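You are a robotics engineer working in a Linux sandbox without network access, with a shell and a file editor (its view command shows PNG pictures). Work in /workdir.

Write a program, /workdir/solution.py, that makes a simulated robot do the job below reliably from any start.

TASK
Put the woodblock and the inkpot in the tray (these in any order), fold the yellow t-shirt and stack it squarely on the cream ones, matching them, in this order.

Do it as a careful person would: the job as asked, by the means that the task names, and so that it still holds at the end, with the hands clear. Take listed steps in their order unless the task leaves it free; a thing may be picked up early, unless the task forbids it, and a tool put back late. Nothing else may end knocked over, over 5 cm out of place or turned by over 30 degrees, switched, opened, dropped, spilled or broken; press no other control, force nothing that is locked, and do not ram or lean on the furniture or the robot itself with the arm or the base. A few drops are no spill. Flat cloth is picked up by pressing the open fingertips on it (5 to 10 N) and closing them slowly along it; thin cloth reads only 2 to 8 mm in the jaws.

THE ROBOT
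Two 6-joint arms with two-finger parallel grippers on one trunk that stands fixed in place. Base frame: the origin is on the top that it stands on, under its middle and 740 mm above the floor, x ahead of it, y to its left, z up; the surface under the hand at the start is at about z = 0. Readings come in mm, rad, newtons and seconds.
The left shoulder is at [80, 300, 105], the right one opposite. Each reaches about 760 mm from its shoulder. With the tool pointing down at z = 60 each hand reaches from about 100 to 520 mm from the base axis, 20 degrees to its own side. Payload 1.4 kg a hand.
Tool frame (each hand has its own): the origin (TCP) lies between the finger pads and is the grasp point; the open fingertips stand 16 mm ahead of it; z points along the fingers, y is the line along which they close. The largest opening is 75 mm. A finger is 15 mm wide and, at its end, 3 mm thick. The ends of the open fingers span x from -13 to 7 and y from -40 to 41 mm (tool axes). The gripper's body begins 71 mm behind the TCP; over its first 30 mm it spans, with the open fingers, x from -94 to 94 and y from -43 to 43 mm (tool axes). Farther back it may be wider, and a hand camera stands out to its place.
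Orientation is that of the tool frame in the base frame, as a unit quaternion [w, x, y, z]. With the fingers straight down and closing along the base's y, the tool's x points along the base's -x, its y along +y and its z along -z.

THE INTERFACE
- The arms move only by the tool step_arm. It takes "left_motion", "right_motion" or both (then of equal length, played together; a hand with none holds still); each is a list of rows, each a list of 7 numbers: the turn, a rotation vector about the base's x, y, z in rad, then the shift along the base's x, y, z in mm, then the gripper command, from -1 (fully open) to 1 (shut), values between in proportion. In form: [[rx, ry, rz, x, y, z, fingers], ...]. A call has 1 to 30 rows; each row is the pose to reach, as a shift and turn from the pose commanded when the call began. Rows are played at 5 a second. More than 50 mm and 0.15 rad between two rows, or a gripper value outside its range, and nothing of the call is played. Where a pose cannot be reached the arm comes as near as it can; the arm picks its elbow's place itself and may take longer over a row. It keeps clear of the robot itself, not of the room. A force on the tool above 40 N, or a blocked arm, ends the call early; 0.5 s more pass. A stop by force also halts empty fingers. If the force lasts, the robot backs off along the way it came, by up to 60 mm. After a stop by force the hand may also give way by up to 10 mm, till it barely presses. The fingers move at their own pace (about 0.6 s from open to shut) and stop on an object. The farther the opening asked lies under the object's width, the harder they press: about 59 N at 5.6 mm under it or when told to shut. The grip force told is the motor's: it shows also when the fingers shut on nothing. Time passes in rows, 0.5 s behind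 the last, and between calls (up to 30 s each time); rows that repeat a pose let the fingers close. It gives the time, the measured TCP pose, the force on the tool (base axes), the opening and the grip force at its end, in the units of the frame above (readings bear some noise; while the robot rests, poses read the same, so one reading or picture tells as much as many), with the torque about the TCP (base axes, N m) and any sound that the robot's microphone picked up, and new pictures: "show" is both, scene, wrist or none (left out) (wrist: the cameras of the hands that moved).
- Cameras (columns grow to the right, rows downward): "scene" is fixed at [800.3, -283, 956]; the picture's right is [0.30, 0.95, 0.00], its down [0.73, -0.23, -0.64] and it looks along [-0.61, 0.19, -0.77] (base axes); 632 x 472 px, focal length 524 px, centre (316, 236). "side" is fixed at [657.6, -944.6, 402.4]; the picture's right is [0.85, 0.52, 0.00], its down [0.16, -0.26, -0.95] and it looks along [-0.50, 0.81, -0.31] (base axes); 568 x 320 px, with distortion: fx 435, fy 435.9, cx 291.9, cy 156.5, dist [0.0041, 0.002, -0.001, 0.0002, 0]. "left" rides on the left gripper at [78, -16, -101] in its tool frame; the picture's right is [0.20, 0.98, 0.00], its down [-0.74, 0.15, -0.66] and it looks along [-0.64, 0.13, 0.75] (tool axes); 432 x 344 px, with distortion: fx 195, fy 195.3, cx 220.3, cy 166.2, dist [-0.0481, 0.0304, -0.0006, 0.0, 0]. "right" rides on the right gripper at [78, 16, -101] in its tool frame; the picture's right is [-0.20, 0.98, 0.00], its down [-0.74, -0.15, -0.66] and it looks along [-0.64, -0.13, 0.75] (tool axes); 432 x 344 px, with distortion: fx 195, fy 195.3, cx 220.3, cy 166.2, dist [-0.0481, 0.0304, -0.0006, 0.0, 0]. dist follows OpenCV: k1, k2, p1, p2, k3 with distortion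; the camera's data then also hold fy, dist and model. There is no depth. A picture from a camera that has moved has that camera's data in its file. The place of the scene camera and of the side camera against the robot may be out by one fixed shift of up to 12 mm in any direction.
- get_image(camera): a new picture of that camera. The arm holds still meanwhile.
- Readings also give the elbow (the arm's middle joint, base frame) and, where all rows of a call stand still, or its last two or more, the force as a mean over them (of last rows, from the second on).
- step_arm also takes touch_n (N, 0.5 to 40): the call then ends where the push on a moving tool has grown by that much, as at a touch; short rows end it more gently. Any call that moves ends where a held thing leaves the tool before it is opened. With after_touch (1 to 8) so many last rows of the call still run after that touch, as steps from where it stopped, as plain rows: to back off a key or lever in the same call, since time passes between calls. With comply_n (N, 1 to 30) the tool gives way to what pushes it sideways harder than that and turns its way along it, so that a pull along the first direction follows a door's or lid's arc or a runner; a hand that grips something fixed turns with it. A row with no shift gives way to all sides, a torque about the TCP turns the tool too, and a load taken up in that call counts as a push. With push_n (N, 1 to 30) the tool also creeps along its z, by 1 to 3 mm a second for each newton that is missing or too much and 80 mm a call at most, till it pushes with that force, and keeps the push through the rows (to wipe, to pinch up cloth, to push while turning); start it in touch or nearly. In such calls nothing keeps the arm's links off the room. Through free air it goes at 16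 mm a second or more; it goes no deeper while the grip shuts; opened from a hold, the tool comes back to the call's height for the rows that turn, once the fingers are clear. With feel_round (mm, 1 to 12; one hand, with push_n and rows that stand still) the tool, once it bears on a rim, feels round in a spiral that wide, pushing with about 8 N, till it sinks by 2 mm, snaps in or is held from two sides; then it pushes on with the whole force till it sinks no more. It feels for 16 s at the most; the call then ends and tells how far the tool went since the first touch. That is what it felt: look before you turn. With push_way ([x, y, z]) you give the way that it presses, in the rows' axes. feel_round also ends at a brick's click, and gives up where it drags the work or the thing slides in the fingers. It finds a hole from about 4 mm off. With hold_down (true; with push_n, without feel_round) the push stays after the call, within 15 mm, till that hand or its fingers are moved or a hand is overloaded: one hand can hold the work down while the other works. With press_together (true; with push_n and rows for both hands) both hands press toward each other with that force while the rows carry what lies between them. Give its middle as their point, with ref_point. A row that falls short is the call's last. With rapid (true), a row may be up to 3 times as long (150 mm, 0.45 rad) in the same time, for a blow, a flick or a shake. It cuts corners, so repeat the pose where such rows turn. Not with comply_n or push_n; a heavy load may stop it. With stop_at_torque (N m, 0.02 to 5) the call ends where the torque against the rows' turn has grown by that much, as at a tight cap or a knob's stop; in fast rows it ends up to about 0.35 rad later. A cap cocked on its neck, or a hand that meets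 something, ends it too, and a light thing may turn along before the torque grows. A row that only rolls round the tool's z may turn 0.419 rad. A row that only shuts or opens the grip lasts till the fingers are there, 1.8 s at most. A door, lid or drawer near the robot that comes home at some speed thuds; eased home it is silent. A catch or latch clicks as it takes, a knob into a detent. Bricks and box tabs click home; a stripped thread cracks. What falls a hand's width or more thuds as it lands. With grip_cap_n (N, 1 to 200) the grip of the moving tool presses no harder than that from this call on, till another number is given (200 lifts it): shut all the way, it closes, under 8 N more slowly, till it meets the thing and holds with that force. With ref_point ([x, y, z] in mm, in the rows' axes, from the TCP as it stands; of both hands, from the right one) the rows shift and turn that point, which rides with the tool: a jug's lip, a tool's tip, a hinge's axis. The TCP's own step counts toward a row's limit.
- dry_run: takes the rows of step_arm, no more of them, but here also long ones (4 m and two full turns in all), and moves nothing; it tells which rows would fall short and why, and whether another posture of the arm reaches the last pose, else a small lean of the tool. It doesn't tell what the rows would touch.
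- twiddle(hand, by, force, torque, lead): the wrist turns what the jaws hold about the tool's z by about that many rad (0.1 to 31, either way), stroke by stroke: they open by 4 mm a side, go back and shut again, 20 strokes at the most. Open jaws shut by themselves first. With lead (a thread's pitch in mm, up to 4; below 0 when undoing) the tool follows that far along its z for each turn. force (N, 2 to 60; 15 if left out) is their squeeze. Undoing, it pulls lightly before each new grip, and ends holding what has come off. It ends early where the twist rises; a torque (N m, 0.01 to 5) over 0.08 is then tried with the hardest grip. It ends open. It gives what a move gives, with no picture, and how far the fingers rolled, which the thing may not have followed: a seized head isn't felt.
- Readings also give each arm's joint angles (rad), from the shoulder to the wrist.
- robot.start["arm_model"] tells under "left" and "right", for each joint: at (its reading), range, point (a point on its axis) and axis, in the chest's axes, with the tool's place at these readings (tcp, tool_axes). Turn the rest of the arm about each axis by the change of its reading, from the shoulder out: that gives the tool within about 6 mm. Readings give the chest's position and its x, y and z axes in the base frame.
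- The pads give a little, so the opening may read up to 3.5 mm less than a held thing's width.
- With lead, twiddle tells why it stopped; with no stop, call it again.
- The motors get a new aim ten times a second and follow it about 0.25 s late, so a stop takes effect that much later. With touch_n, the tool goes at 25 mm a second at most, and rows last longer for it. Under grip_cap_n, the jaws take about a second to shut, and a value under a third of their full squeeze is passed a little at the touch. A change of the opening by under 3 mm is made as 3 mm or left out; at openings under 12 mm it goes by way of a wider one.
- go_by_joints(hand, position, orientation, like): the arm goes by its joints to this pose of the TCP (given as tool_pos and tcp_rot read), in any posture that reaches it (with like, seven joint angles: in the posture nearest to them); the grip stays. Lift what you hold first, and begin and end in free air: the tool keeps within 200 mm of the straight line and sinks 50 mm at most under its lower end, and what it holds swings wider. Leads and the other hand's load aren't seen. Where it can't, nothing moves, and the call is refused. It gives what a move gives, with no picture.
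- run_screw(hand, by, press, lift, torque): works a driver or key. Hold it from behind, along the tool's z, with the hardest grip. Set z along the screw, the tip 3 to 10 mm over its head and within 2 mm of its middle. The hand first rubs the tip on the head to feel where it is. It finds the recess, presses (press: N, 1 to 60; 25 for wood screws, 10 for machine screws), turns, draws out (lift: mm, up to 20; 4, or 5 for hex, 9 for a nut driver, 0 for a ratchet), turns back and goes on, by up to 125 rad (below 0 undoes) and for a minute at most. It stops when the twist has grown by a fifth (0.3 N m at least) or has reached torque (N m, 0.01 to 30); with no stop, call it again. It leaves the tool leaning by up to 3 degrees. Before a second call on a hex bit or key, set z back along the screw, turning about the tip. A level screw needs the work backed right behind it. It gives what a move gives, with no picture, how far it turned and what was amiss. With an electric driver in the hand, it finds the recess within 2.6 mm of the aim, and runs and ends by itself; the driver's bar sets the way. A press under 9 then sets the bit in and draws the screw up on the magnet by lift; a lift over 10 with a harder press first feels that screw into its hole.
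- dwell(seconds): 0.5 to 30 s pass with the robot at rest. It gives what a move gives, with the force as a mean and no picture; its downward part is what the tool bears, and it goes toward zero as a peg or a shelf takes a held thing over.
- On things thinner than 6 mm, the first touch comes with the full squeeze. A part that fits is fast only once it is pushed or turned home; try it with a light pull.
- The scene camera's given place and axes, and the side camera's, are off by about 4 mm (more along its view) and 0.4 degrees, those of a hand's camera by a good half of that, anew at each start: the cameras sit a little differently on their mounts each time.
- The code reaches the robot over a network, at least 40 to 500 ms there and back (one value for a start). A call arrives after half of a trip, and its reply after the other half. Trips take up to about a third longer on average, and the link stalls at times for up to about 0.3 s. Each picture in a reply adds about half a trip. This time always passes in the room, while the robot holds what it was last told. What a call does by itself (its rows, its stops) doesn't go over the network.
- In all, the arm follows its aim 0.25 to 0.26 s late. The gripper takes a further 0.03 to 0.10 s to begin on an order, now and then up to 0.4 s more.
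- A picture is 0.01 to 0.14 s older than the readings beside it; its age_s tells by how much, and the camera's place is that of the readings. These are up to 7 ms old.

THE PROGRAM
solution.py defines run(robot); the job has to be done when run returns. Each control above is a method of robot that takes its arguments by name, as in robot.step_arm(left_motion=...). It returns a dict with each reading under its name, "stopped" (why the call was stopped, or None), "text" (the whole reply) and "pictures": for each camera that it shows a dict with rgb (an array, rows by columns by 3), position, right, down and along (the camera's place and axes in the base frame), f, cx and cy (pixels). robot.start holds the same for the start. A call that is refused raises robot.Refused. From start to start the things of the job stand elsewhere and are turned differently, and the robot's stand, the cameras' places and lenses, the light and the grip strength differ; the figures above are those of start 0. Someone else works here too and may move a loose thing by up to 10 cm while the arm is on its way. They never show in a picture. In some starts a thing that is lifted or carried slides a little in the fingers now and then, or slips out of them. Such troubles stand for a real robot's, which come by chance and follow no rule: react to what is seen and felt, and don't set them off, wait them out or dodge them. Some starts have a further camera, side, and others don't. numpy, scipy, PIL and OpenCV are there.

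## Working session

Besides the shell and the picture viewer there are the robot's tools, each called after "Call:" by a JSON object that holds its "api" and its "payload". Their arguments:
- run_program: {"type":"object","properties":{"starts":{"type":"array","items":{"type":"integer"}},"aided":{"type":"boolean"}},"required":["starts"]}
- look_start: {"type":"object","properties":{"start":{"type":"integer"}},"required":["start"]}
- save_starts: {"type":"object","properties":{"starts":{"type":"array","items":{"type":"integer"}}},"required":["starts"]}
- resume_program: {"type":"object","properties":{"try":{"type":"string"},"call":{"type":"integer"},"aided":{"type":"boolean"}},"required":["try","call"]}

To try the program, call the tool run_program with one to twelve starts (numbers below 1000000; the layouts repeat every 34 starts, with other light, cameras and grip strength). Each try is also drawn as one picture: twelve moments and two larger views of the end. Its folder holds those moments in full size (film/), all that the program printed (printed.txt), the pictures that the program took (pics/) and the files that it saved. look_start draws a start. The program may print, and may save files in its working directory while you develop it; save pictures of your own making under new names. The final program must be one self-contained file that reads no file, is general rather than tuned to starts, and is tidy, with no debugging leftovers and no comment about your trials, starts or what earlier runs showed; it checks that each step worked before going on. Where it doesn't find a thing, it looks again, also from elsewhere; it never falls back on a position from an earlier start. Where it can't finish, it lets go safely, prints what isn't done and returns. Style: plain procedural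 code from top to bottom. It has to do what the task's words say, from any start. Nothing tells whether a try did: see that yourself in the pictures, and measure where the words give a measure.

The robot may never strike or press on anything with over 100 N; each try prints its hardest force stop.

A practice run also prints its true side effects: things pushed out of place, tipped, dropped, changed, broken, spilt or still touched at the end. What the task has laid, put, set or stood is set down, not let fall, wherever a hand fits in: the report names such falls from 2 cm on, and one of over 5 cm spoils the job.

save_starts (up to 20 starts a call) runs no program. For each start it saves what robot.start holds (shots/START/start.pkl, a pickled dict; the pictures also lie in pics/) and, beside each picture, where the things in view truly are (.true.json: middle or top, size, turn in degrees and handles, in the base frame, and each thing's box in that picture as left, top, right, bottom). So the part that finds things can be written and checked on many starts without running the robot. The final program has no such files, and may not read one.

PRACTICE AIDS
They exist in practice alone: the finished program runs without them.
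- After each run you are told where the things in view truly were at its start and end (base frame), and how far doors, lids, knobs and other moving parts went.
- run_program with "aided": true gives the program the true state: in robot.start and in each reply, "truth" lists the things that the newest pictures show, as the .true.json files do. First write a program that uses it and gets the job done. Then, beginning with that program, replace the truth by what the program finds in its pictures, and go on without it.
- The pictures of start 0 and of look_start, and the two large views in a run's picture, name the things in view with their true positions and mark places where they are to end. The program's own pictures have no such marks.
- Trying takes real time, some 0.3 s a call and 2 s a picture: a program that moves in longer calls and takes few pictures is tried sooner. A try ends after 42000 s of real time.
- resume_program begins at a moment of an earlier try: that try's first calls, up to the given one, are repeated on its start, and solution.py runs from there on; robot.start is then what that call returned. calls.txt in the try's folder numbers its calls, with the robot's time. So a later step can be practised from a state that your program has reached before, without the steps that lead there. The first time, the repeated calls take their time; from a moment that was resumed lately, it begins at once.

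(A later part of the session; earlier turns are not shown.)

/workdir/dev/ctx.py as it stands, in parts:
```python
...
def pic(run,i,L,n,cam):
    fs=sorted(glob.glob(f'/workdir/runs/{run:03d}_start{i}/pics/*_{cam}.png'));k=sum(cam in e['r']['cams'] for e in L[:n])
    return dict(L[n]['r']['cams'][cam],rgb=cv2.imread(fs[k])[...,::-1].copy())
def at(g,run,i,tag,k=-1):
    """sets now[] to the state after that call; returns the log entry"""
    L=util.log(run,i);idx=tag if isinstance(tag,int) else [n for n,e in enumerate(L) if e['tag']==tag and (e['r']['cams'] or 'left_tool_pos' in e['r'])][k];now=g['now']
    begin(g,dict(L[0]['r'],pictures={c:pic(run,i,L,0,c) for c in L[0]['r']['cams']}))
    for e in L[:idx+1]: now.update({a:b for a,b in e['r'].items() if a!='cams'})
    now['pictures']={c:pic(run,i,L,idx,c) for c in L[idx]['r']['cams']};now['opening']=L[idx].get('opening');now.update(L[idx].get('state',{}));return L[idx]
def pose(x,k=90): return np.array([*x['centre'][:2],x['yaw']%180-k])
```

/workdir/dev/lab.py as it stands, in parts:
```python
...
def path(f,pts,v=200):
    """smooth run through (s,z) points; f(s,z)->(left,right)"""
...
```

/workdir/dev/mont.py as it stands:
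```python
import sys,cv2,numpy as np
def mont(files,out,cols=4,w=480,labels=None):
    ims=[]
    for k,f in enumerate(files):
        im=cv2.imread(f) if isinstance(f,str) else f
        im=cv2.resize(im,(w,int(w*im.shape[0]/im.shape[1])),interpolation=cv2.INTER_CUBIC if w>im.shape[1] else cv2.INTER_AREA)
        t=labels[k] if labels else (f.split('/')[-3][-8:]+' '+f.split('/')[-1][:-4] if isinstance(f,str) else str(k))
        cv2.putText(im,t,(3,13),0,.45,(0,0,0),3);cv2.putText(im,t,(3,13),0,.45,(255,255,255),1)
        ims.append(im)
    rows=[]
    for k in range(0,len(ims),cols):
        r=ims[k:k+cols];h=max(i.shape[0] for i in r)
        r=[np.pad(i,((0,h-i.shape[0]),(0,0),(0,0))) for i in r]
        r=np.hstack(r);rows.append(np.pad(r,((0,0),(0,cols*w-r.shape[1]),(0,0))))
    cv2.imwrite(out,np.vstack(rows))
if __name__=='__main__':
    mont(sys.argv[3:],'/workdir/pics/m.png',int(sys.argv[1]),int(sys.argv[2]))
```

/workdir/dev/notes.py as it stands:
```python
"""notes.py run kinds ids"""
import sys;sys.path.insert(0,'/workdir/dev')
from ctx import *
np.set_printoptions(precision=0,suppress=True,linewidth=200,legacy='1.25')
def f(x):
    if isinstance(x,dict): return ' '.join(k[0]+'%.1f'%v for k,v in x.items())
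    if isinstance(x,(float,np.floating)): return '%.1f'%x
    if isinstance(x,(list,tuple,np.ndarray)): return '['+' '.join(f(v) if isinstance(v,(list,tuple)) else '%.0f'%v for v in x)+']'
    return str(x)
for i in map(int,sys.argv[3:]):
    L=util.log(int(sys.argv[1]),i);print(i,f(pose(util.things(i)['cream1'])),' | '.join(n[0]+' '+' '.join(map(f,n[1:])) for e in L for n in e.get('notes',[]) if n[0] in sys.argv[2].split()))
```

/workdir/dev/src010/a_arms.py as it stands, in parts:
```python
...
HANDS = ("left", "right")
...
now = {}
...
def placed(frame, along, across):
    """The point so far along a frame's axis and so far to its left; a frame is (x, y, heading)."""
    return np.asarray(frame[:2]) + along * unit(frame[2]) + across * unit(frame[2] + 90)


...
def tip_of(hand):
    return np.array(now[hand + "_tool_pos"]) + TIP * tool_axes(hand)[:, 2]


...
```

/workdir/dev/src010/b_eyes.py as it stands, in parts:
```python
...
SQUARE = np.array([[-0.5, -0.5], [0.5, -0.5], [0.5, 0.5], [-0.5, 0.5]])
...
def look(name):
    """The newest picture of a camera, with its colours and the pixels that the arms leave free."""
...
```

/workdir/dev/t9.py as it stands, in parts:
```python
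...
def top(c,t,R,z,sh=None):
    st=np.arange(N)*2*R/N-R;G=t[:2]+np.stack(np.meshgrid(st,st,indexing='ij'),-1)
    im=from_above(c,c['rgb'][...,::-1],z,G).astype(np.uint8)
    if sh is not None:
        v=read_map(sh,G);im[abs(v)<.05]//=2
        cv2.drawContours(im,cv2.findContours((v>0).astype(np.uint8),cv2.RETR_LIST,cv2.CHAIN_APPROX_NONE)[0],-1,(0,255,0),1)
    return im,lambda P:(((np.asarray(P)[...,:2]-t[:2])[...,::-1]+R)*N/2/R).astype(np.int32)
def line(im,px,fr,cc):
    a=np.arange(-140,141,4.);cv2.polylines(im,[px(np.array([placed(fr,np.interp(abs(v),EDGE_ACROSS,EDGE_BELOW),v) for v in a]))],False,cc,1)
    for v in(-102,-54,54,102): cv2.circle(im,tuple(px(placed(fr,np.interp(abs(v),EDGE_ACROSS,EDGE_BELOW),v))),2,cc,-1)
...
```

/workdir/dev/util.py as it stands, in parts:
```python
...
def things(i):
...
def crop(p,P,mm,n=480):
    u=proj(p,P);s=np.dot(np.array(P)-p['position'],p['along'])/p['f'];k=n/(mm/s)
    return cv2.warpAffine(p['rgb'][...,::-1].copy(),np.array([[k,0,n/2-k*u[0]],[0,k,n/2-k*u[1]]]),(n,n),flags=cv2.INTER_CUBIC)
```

View /workdir/pics/m.png

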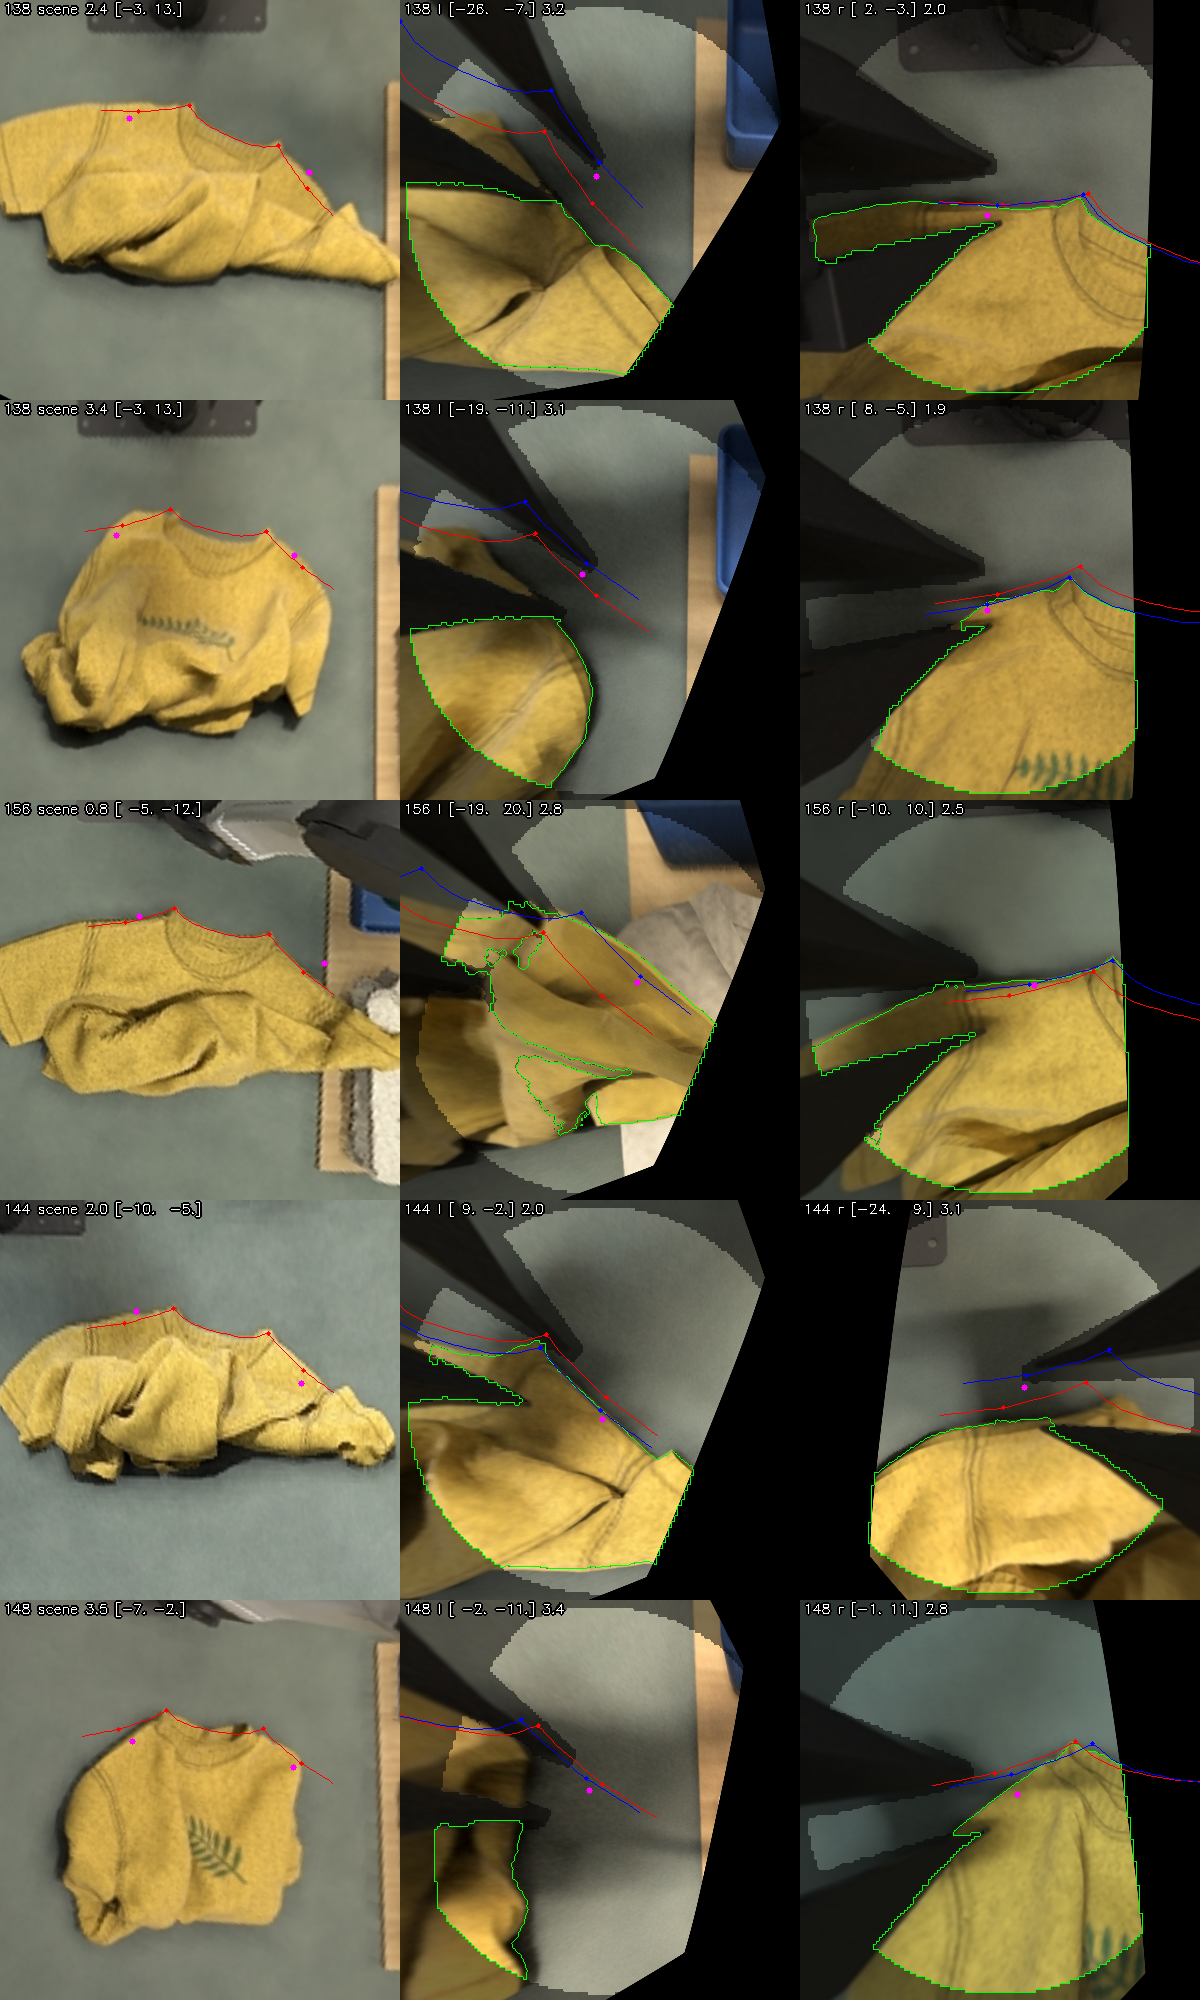

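```bash
cd /workdir; cat > dev/fin.py <<'EOF'
"""fin.py run ids(:k): scene crop, side crop, two wrist views of the finished stack"""
import sys;sys.path.insert(0,'/workdir/dev')
from ctx import *
run=int(sys.argv[1]);ims=[];labs=[]
for spec in sys.argv[2:]:
    i,k=map(int,(spec+':0').split(':')[:2]);L=util.log(run,i);P=[*util.things(i)['cream1']['centre'][:2],55]
    ends=[n for n,e in enumerate(L) if any(x[0]=='end' for x in e.get('notes',[]))];n=ends[k]
    sc=max(m for m in range(n+1) if 'scene' in L[m]['r']['cams']);ims.append(util.crop(pic(run,i,L,sc,'scene'),P,360,400));labs.append('%d'%i)
    if 'side' in L[n]['r']['cams']: ims.append(util.crop(pic(run,i,L,n,'side'),P,360,400))
    else: ims.append(np.zeros((400,400,3),np.uint8))
    labs.append('')
    for m in [m for m in range(n+1,len(L)) if 'left' in L[m]['r']['cams']][:2]:
        ims.append(pic(run,i,L,m,'left')['rgb'][...,::-1].copy());labs.append(L[m]['tag'])
mont(ims,'/workdir/pics/m.png',4,400,labs)
EOF
python3 dev/fin.py 10 137 140 143 148 150; cp pics/m.png pics/m1.png;  python3 dev/fin.py 10 151 152 154 157 144
```

```text
(no output)
```

View /workdir/pics/m1.png

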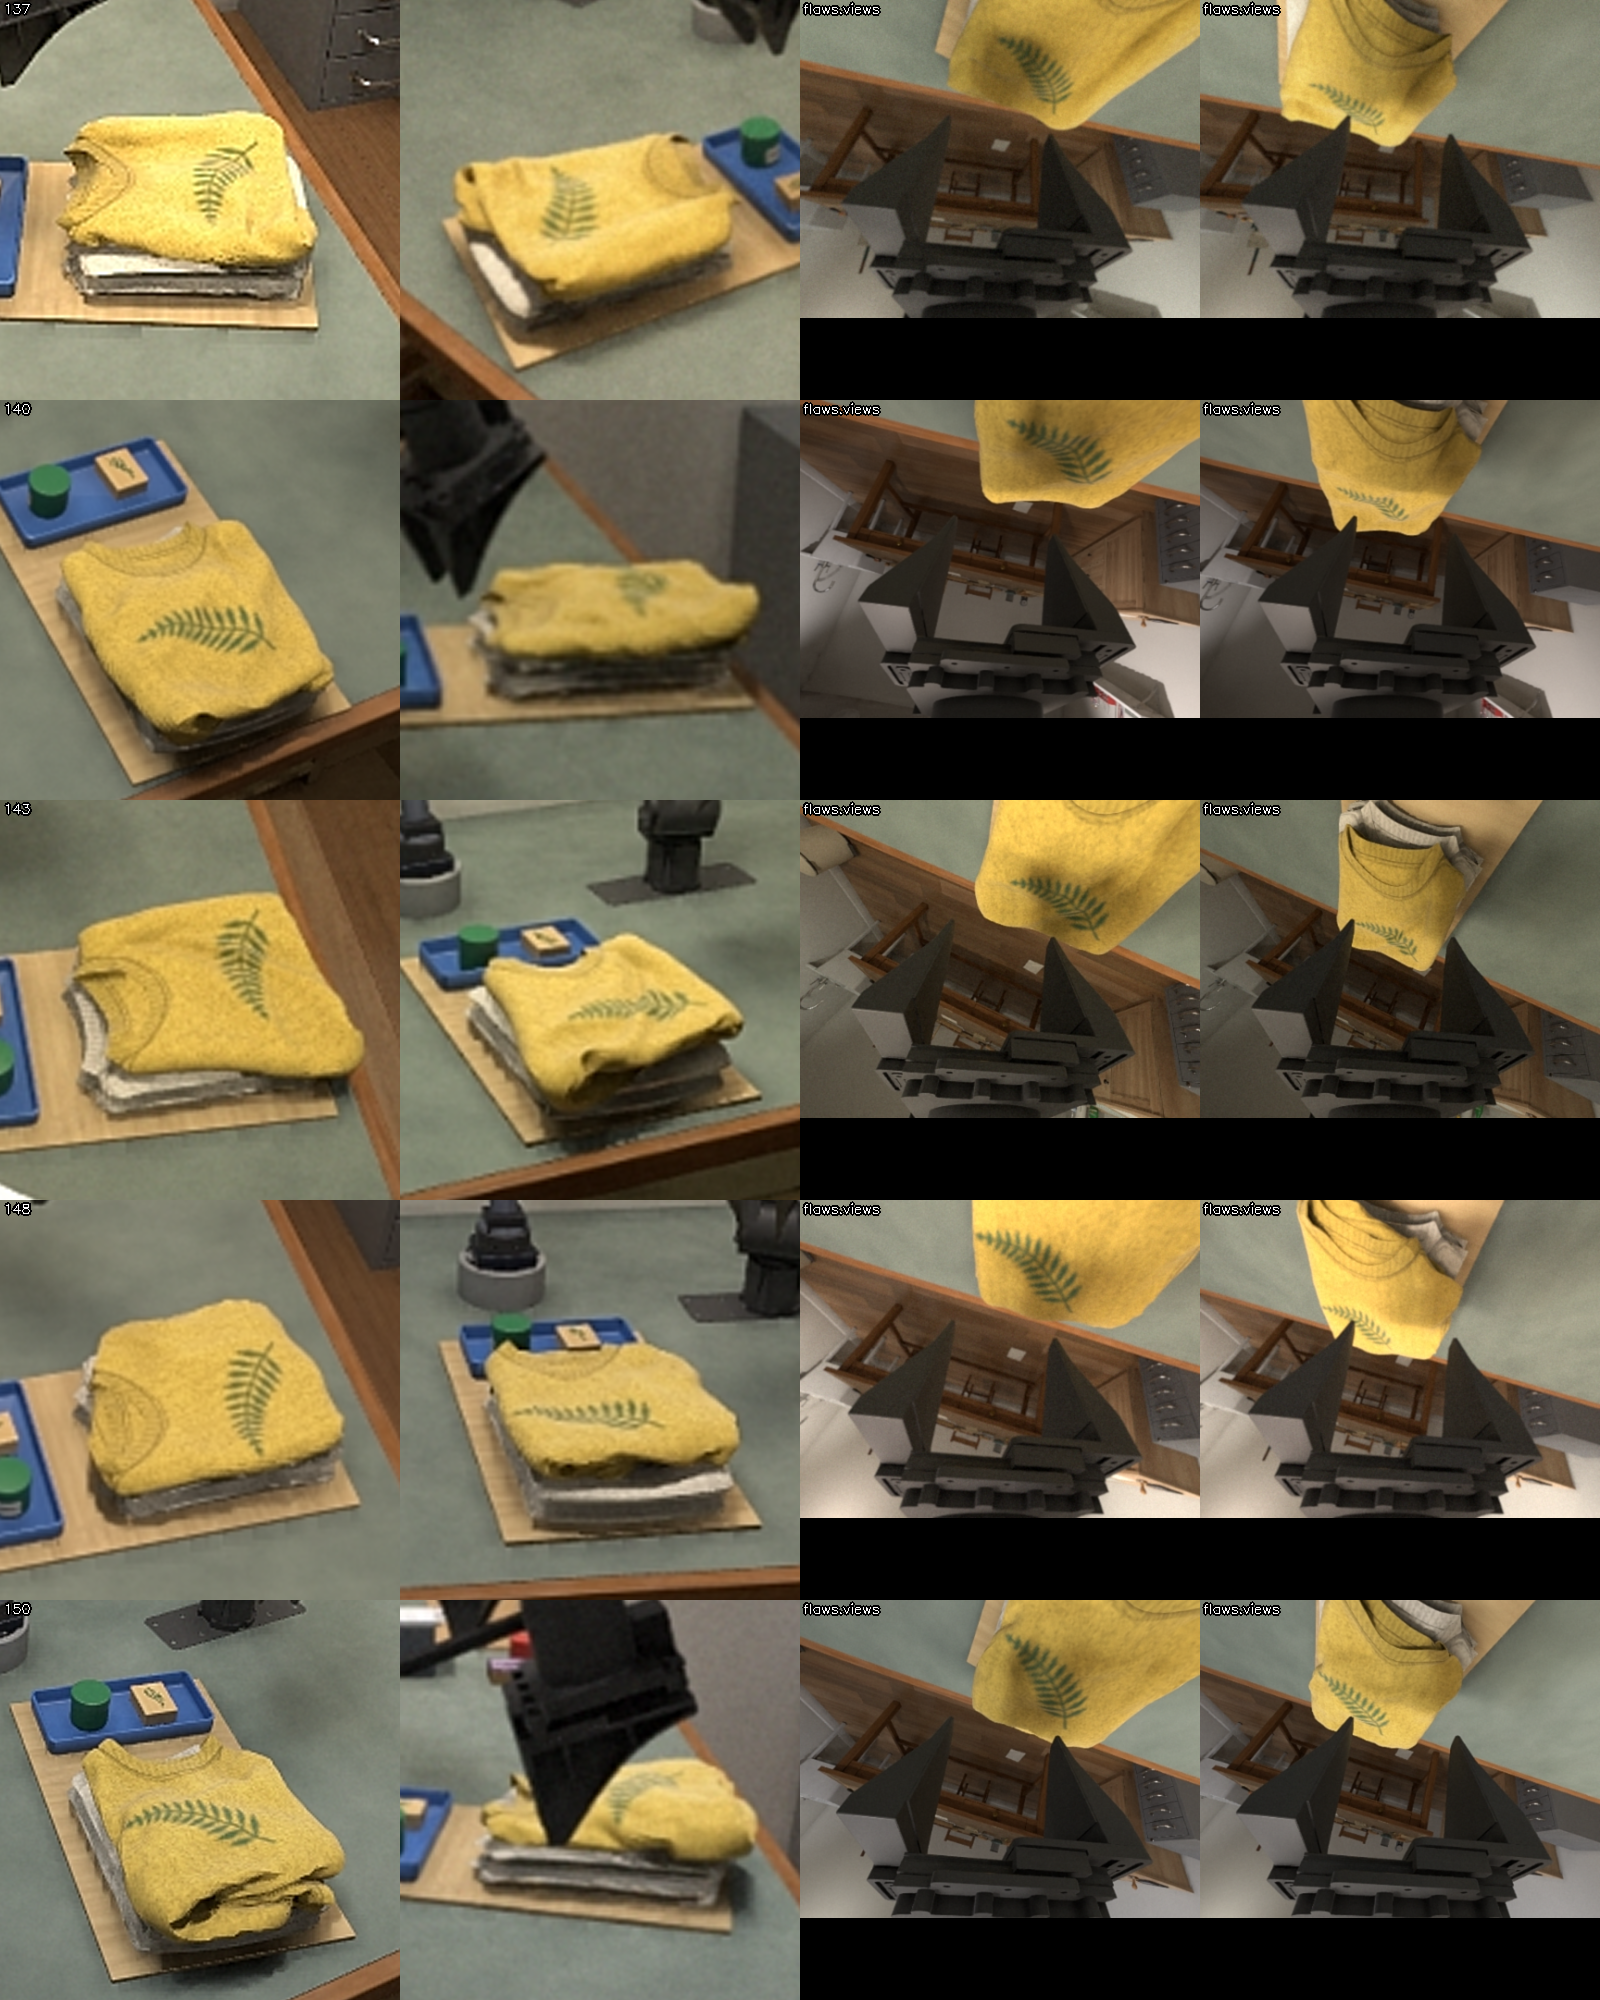

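View /workdir/pics/m.png

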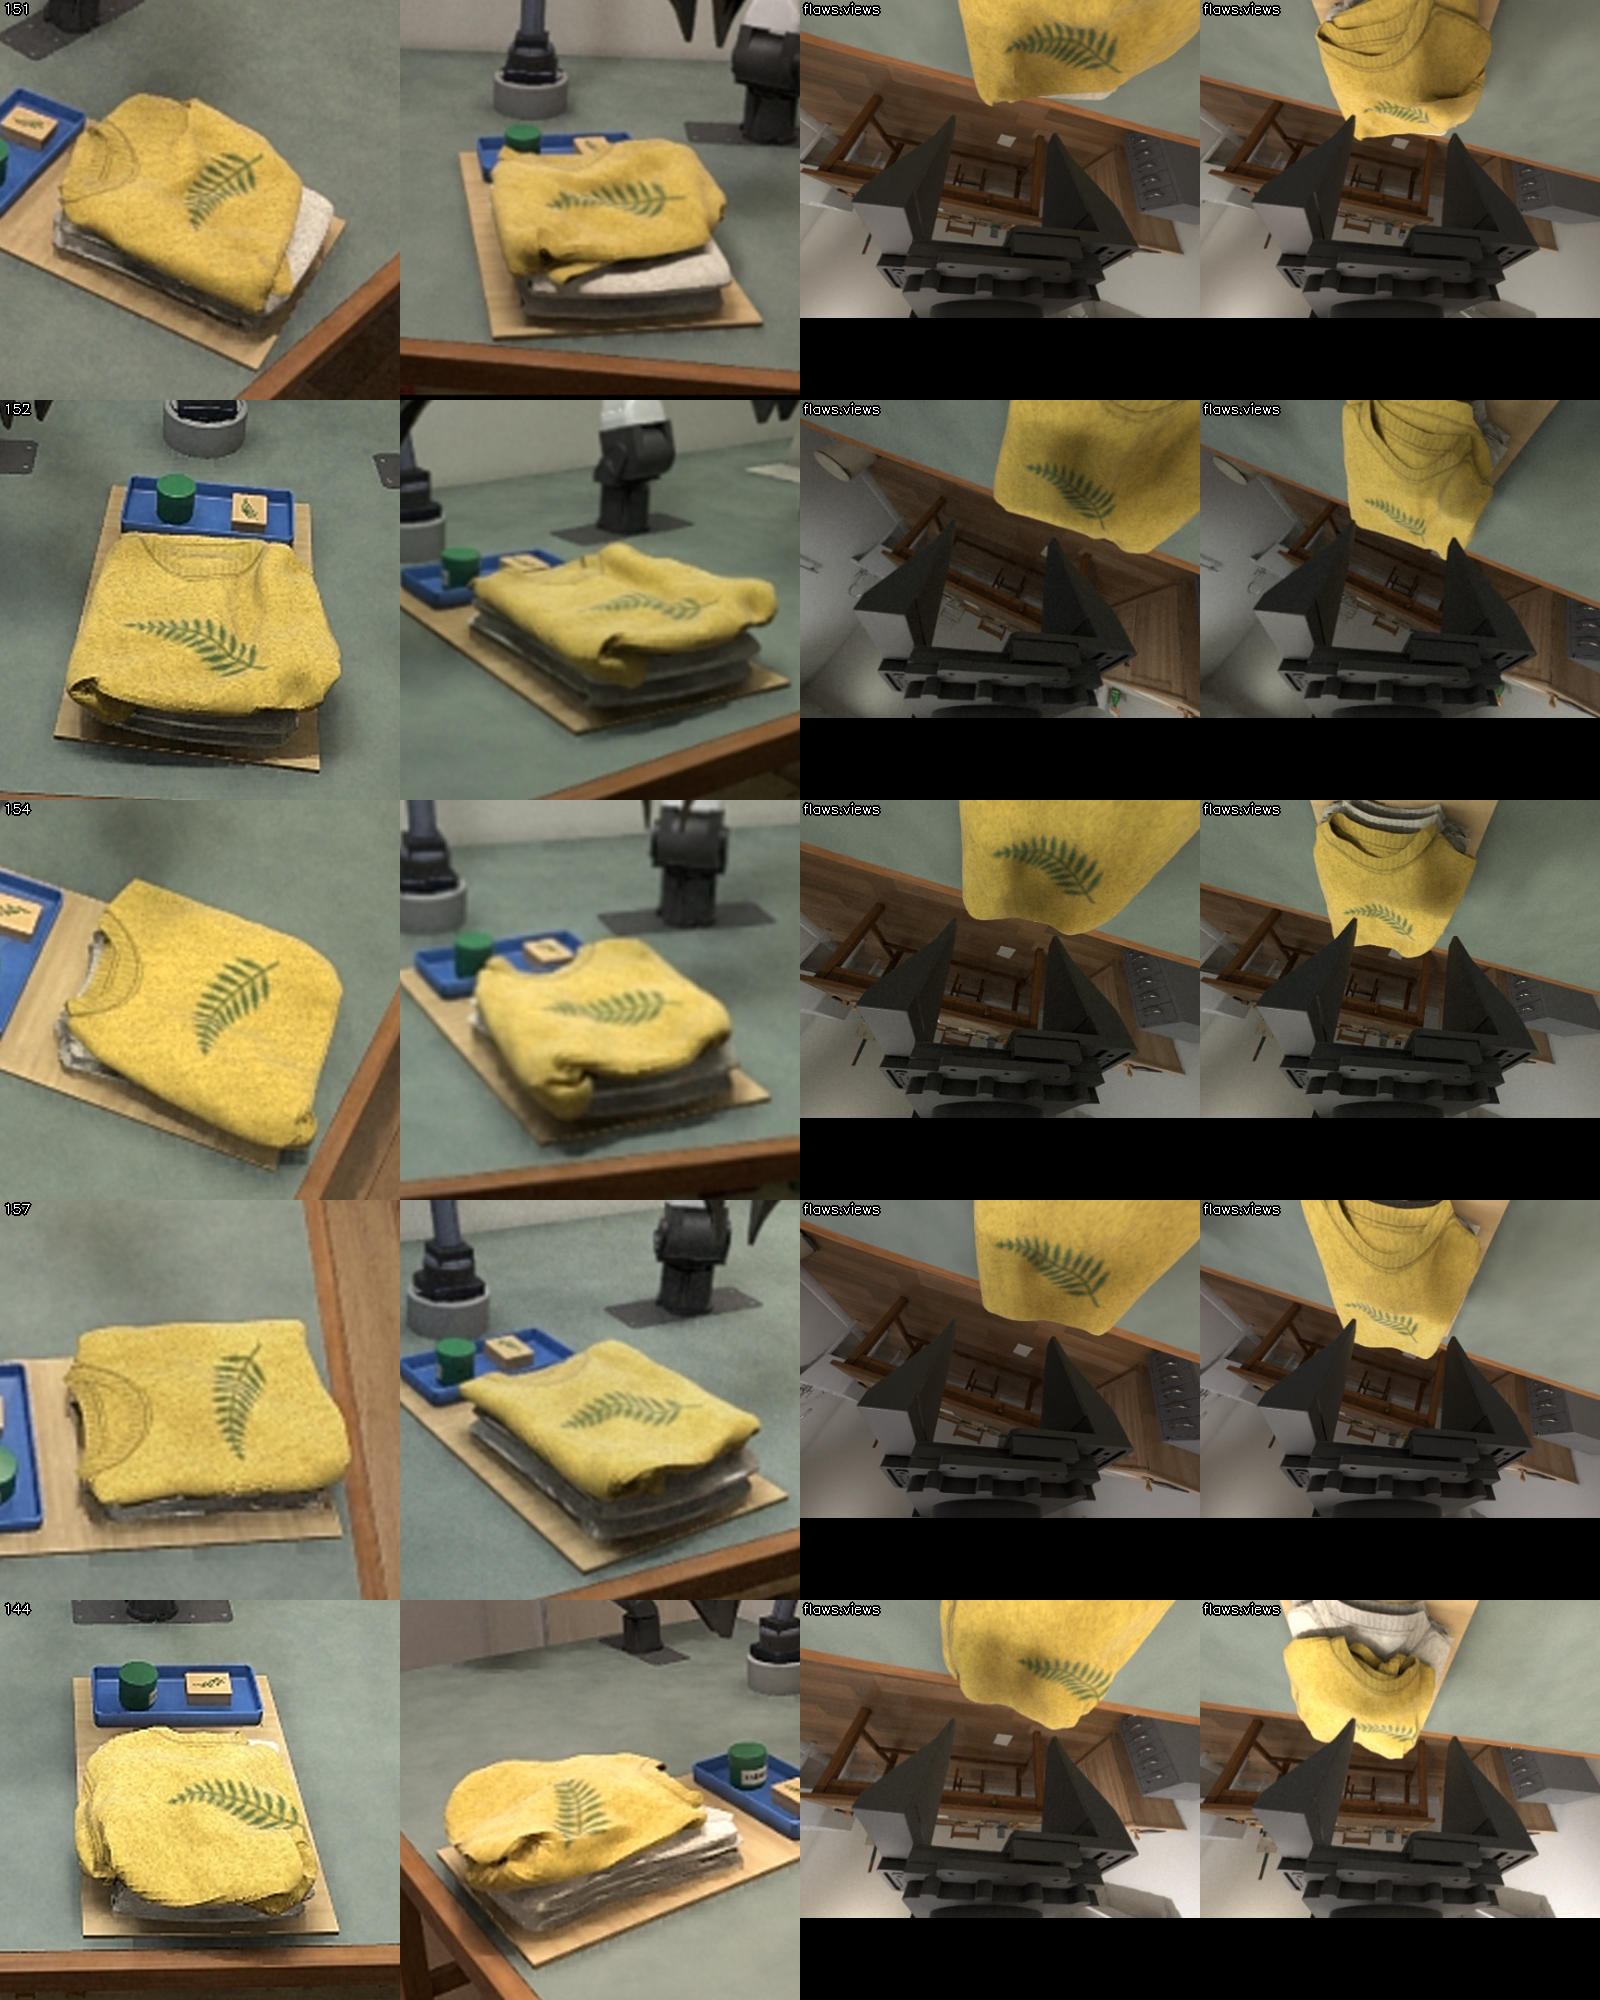

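```bash
cd /workdir; cat dev/t13.py; python3 dev/notes.py 10 "sight lengths aim outline end" 137 140 143 148 150 151 152 154 157; python3 dev/t13.py 10 137 140 143 148 150 151 152 154 157 144
```

```text
"""final outline by the scene camera against the truth"""
import sys;sys.path.insert(0,'/workdir/dev')
from ctx import *
g=parts('a','b','c','e');globals().update({k:v for k,v in g.items() if k[0]!='_'});run=int(sys.argv[1]);ims=[];labs=[]
np.set_printoptions(precision=0,suppress=True,linewidth=200,legacy='1.25')
for i in map(int,sys.argv[2:]):
    L=util.log(run,i);S=[n[1:] for e in L for n in e.get('notes',[]) if n[0]=='sight'];pile=S[0][-1];T0=pose(util.things(i)['cream1'])
    e=at(g,run,i,'see_shirt.clear_view' if run==8 else 'flaws.clear_view',-1);now['scene shift']=np.zeros(3);c=look('scene');y=util.yel(e)
    shirt=np.minimum(shirt_map(c,PILE_TOP+6),shirt_map(c,PILE_TOP+20));P=in_frame(pile,GRID[shirt>0]);lo,hi=np.percentile(P,[0.1,99.9],axis=0);C=in_frame(T0,y['corners'])
    print(i,lo,hi,'fill %.2f'%(len(P)*4/np.prod(hi-lo)),'true',C.min(0),C.max(0),'diff',lo-C.min(0),hi-C.max(0),'scene-true',in_frame(T0,pile),{k:v for k,v in y.items() if k not in('corners','own_corners','centre','name','neck','box')})
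    st=np.arange(-160,160.);G=np.stack(np.meshgrid(st,st,indexing='ij'),-1);G=pile[:2]+G[...,:1]*unit(pile[2])+G[...,1:]*unit(pile[2]+90)
    im=from_above(c,c['rgb'][...,::-1],62,G).astype(np.uint8);cv2.rectangle(im,(160-94,160-114),(160+94,160+114),(0,0,255),1)
    cv2.drawContours(im,cv2.findContours((read_map(shirt,G)>0).astype(np.uint8),0,1)[0],-1,(255,0,0),1)
    for q in C: cv2.circle(im,tuple((q[::-1]+160).astype(int)),3,(255,0,255),-1)
    ims.append(im);labs.append(str(i))
mont(ims,'/workdir/pics/m.png',6,320,labs)
137 [431 231 -18] sight left [8 -2] [418 234 -16] | lengths [210 204 200] [244 -83 3] | aim left [180 95] [178 95] | aim right [79 95] [80 95] | outline [-106 -85] [103 107] 84.8 | end [-104 -79] [103 105] [-101 9] 38.0
140 [412 34 -2] sight left [-23 12] [424 18 -2] | sight right [-8 3] [424 18 -2] | lengths [220 216 216] [286 -15 -2] | aim left [190 99] [201 99] | aim right [79 91] [98 91] | outline [-97 -98] [112 88] 87.2 | end [-96 -86] [119 91] [-91 -2] 49.0
143 [394 28 -1] sight left [9 -9] [386 32 0] | sight right [2 13] [386 32 0] | lengths [206 200 196] [270 -12 -1] | aim left [176 85] [186 85] | aim right [79 105] [70 105] | outline [-93 -103] [131 101] 81.1 | end [-95 -90] [130 92] [-82 -14] 36.0
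148 [366 27 2] sight left [29 -95] [368 26 3] | sight right [-8 -1] [368 26 3] | lengths [210 204 198] [242 -27 2] | aim left [180 95] [187 95] | aim right [79 95] [90 95] | outline [-115 -91] [104 100] 86.4 | end [-106 -86] [101 94] [-96 -14] 35.0
150 [368 34 -12] sight left [-31 20] [391 14 -12] | sight right [-32 8] [391 14 -12] | lengths [192 188 180] [235 15 -13] | aim left [163 100] [176 100] | aim right [79 90] [91 90] | outline [-101 -82] [118 98] 80.3 | end [-91 -79] [120 85] [-83 -1] 46.0
151 [388 93 14] sight left [-9 2] [387 88 15] | sight right [-5 9] [387 88 15] | lengths [204 200 194] [248 102 16] | aim left [175 -98] [194 -98] | aim right [79 -92] [92 -92] | outline [-118 -99] [100 118] 80.2 | end [-125 -95] [98 106] [-100 -14] 45.0
152 [370 -19 -5] sight left [-31 7] [396 -22 -5] | sight right [-32 5] [396 -22 -5] | lengths [212 198 188] [242 -47 -6] | aim left [178 96] [198 96] | aim right [79 94] [84 94] | outline [-97 -98] [119 114] 85.2 | end [-100 -99] [117 100] [-86 -1] 34.0
154 [373 79 9] sight left [3 -4] [368 78 10] | sight right [-2 -2] [368 78 10] | lengths [212 206 218] [239 99 10] | aim left [189 -96] [189 -96] | aim right [79 -94] [76 -94] | outline [-101 -122] [123 97] 85.5 | end [-94 -104] [125 97] [-93 -3] 33.0 | lengths [224 224 224] [239 97 11] | aim left [198 -96] [214 -96] | aim right [79 -94] [93 -94] | outline [-110 -114] [119 114] 82.0 | end [-102 -78] [96 96] [-105 45] 41.0
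157 [342 5 7] sight left [1 6] [340 -6 8] | sight right [1 6] [340 -6 8] | lengths [224 216 212] [227 -65 6] | aim left [193 95] [193 95] | aim right [79 95] [66 95] | outline [-113 -93] [118 87] 93.0 | end [-104 -95] [107 83] [-107 -5] 33.0
137 [-106.  -85.] [103. 107.] fill 0.85 true [-104.  -79.] [103. 105.] diff [-2. -6.] [-0.  2.] scene-true [-13.  -1.] {'top_z': 86.0, 'lies_open': 0.27}
140 [-97. -98.] [112.  88.] fill 0.87 true [-95. -87.] [119.  91.] diff [ -2. -11.] [-7. -3.] scene-true [ 13. -16.] {'top_z': 97.0, 'lies_open': 0.27}
143 [ -92. -104.] [130. 100.] fill 0.82 true [-92. -93.] [130.  89.] diff [ -0. -11.] [-0. 11.] scene-true [-8.  4.] {'top_z': 84.0, 'lies_open': 0.26}
148 [-115.  -91.] [104. 100.] fill 0.87 true [-106.  -86.] [101.  94.] diff [-9. -5.] [2. 6.] scene-true [ 2. -1.] {'top_z': 83.0, 'lies_open': 0.26}
150 [-101.  -82.] [118.  98.] fill 0.80 true [-90. -78.] [121.  85.] diff [-11.  -4.] [-3. 14.] scene-true [ 26. -15.] {'top_z': 94.0, 'lies_open': 0.26}
151 [-118.  -99.] [100. 118.] fill 0.80 true [-124.  -96.] [ 99. 106.] diff [ 6. -3.] [ 1. 12.] scene-true [-3. -4.] {'top_z': 93.0, 'lies_open': 0.29}
152 [-97. -98.] [119. 113.] fill 0.85 true [-99. -99.] [118. 100.] diff [2. 1.] [ 1. 13.] scene-true [27. -1.] {'top_z': 82.0, 'lies_open': 0.31}
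154 [-110. -115.] [119. 114.] fill 0.82 true [-99. -84.] [99. 90.] diff [-11. -31.] [20. 24.] scene-true [-5. -0.] {'top_z': 89.0, 'lies_open': 0.3}
157 [-113.  -93.] [118.  87.] fill 0.93 true [-105.  -94.] [105.  82.] diff [-8.  1.] [13.  5.] scene-true [ -3. -11.] {'top_z': 81.0, 'lies_open': 0.28}
144 [ -89. -112.] [122.  80.] fill 0.83 true [ -71. -104.] [123.  72.] diff [-18.  -8.] [-1.  8.] scene-true [5. 1.] {'top_z': 90.0, 'lies_open': 0.26}
```

```bash
cd /workdir; cat > dev/t10.py <<'EOF'
"""per start: after the drag, hang, halved (with the pinch points), side hang, laid"""
import sys;sys.path.insert(0,'/workdir/dev')
from t9 import *
ims=[];labs=[]
for spec in sys.argv[2:]:
    i,k=map(int,(spec+':0').split(':')[:2]);L=util.log(run,i);T0=pose(util.things(i)['cream1'])
    n=[n for n,e in enumerate(L) if any(x[0]=='lengths' for x in e.get('notes',[]))][k];col=[x for x in L[n]['notes'] if x[0]=='lengths'][0][2]
    hov=max(m for m in range(n) if L[m]['tag']=='take_shoulders.hover');c1=[x for e in L[:hov] for x in e.get('notes',[]) if x[0]=='collar1'][-1][2]
    lift=min(m for m in range(hov,n) if L[m]['tag']=='lay_down.carry');at(g,run,i,lift-1);tips=[tip_of(h) for h in HANDS]
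    at(g,run,i,max(m for m in range(hov) if 'scene' in L[m]['r']['cams']));im,px=top(look('scene'),placed(c1,90,0),220,4);line(im,px,c1,(0,0,255))
    for t in tips: cv2.circle(im,tuple(px(t)),3,(255,0,255),-1)
    ims.append(im);labs.append(str(i))
    at(g,run,i,lift);P=(tip_of('left')+tip_of('right'))/2-[0,0,200];ims.append(util.crop(now['pictures']['scene'],P,560,N));labs.append('')
    f=min([m for m in range(n,len(L)) if L[m]['tag']=='fold_sides.carry'] or [len(L)-1]);at(g,run,i,f-1);tips=[tip_of(h) for h in HANDS];w=[now[h+'_grip_width'] for h in HANDS]
    at(g,run,i,n);im,px=top(look('scene'),placed(col,110,0),220,tips[0][2]+5);line(im,px,col,(0,0,255))
    for t in tips: cv2.circle(im,tuple(px(t)),3,(255,0,255),-1)
    ims.append(im);labs.append('halved %.1f %.1f'%tuple(w))
    at(g,run,i,f);P=(tip_of('left')+tip_of('right'))/2-[0,0,160]
    ims.append(util.crop(now['pictures']['scene'],P,480,N) if 'scene' in now['pictures'] else im*0);labs.append('')
    m=[m for m in range(f,len(L)) if 'scene' in L[m]['r']['cams'] and L[m]['tag'].startswith(('flaws','straighten'))]
    if m:
        at(g,run,i,m[0]);im,px=top(look('scene'),T0,160,66);cv2.polylines(im,[px(np.array([placed(T0,*q) for q in SQUARE*[229,189]]))],True,(0,0,255),1)
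    ims.append(im);labs.append('')
mont(ims,'/workdir/pics/m.png',5,320,labs)
EOF
python3 dev/t10.py 10 137 140 143 148 150; cp pics/m.png pics/m1.png; python3 dev/t10.py 10 151 152 154 157 144
```

```text
(no output)
```

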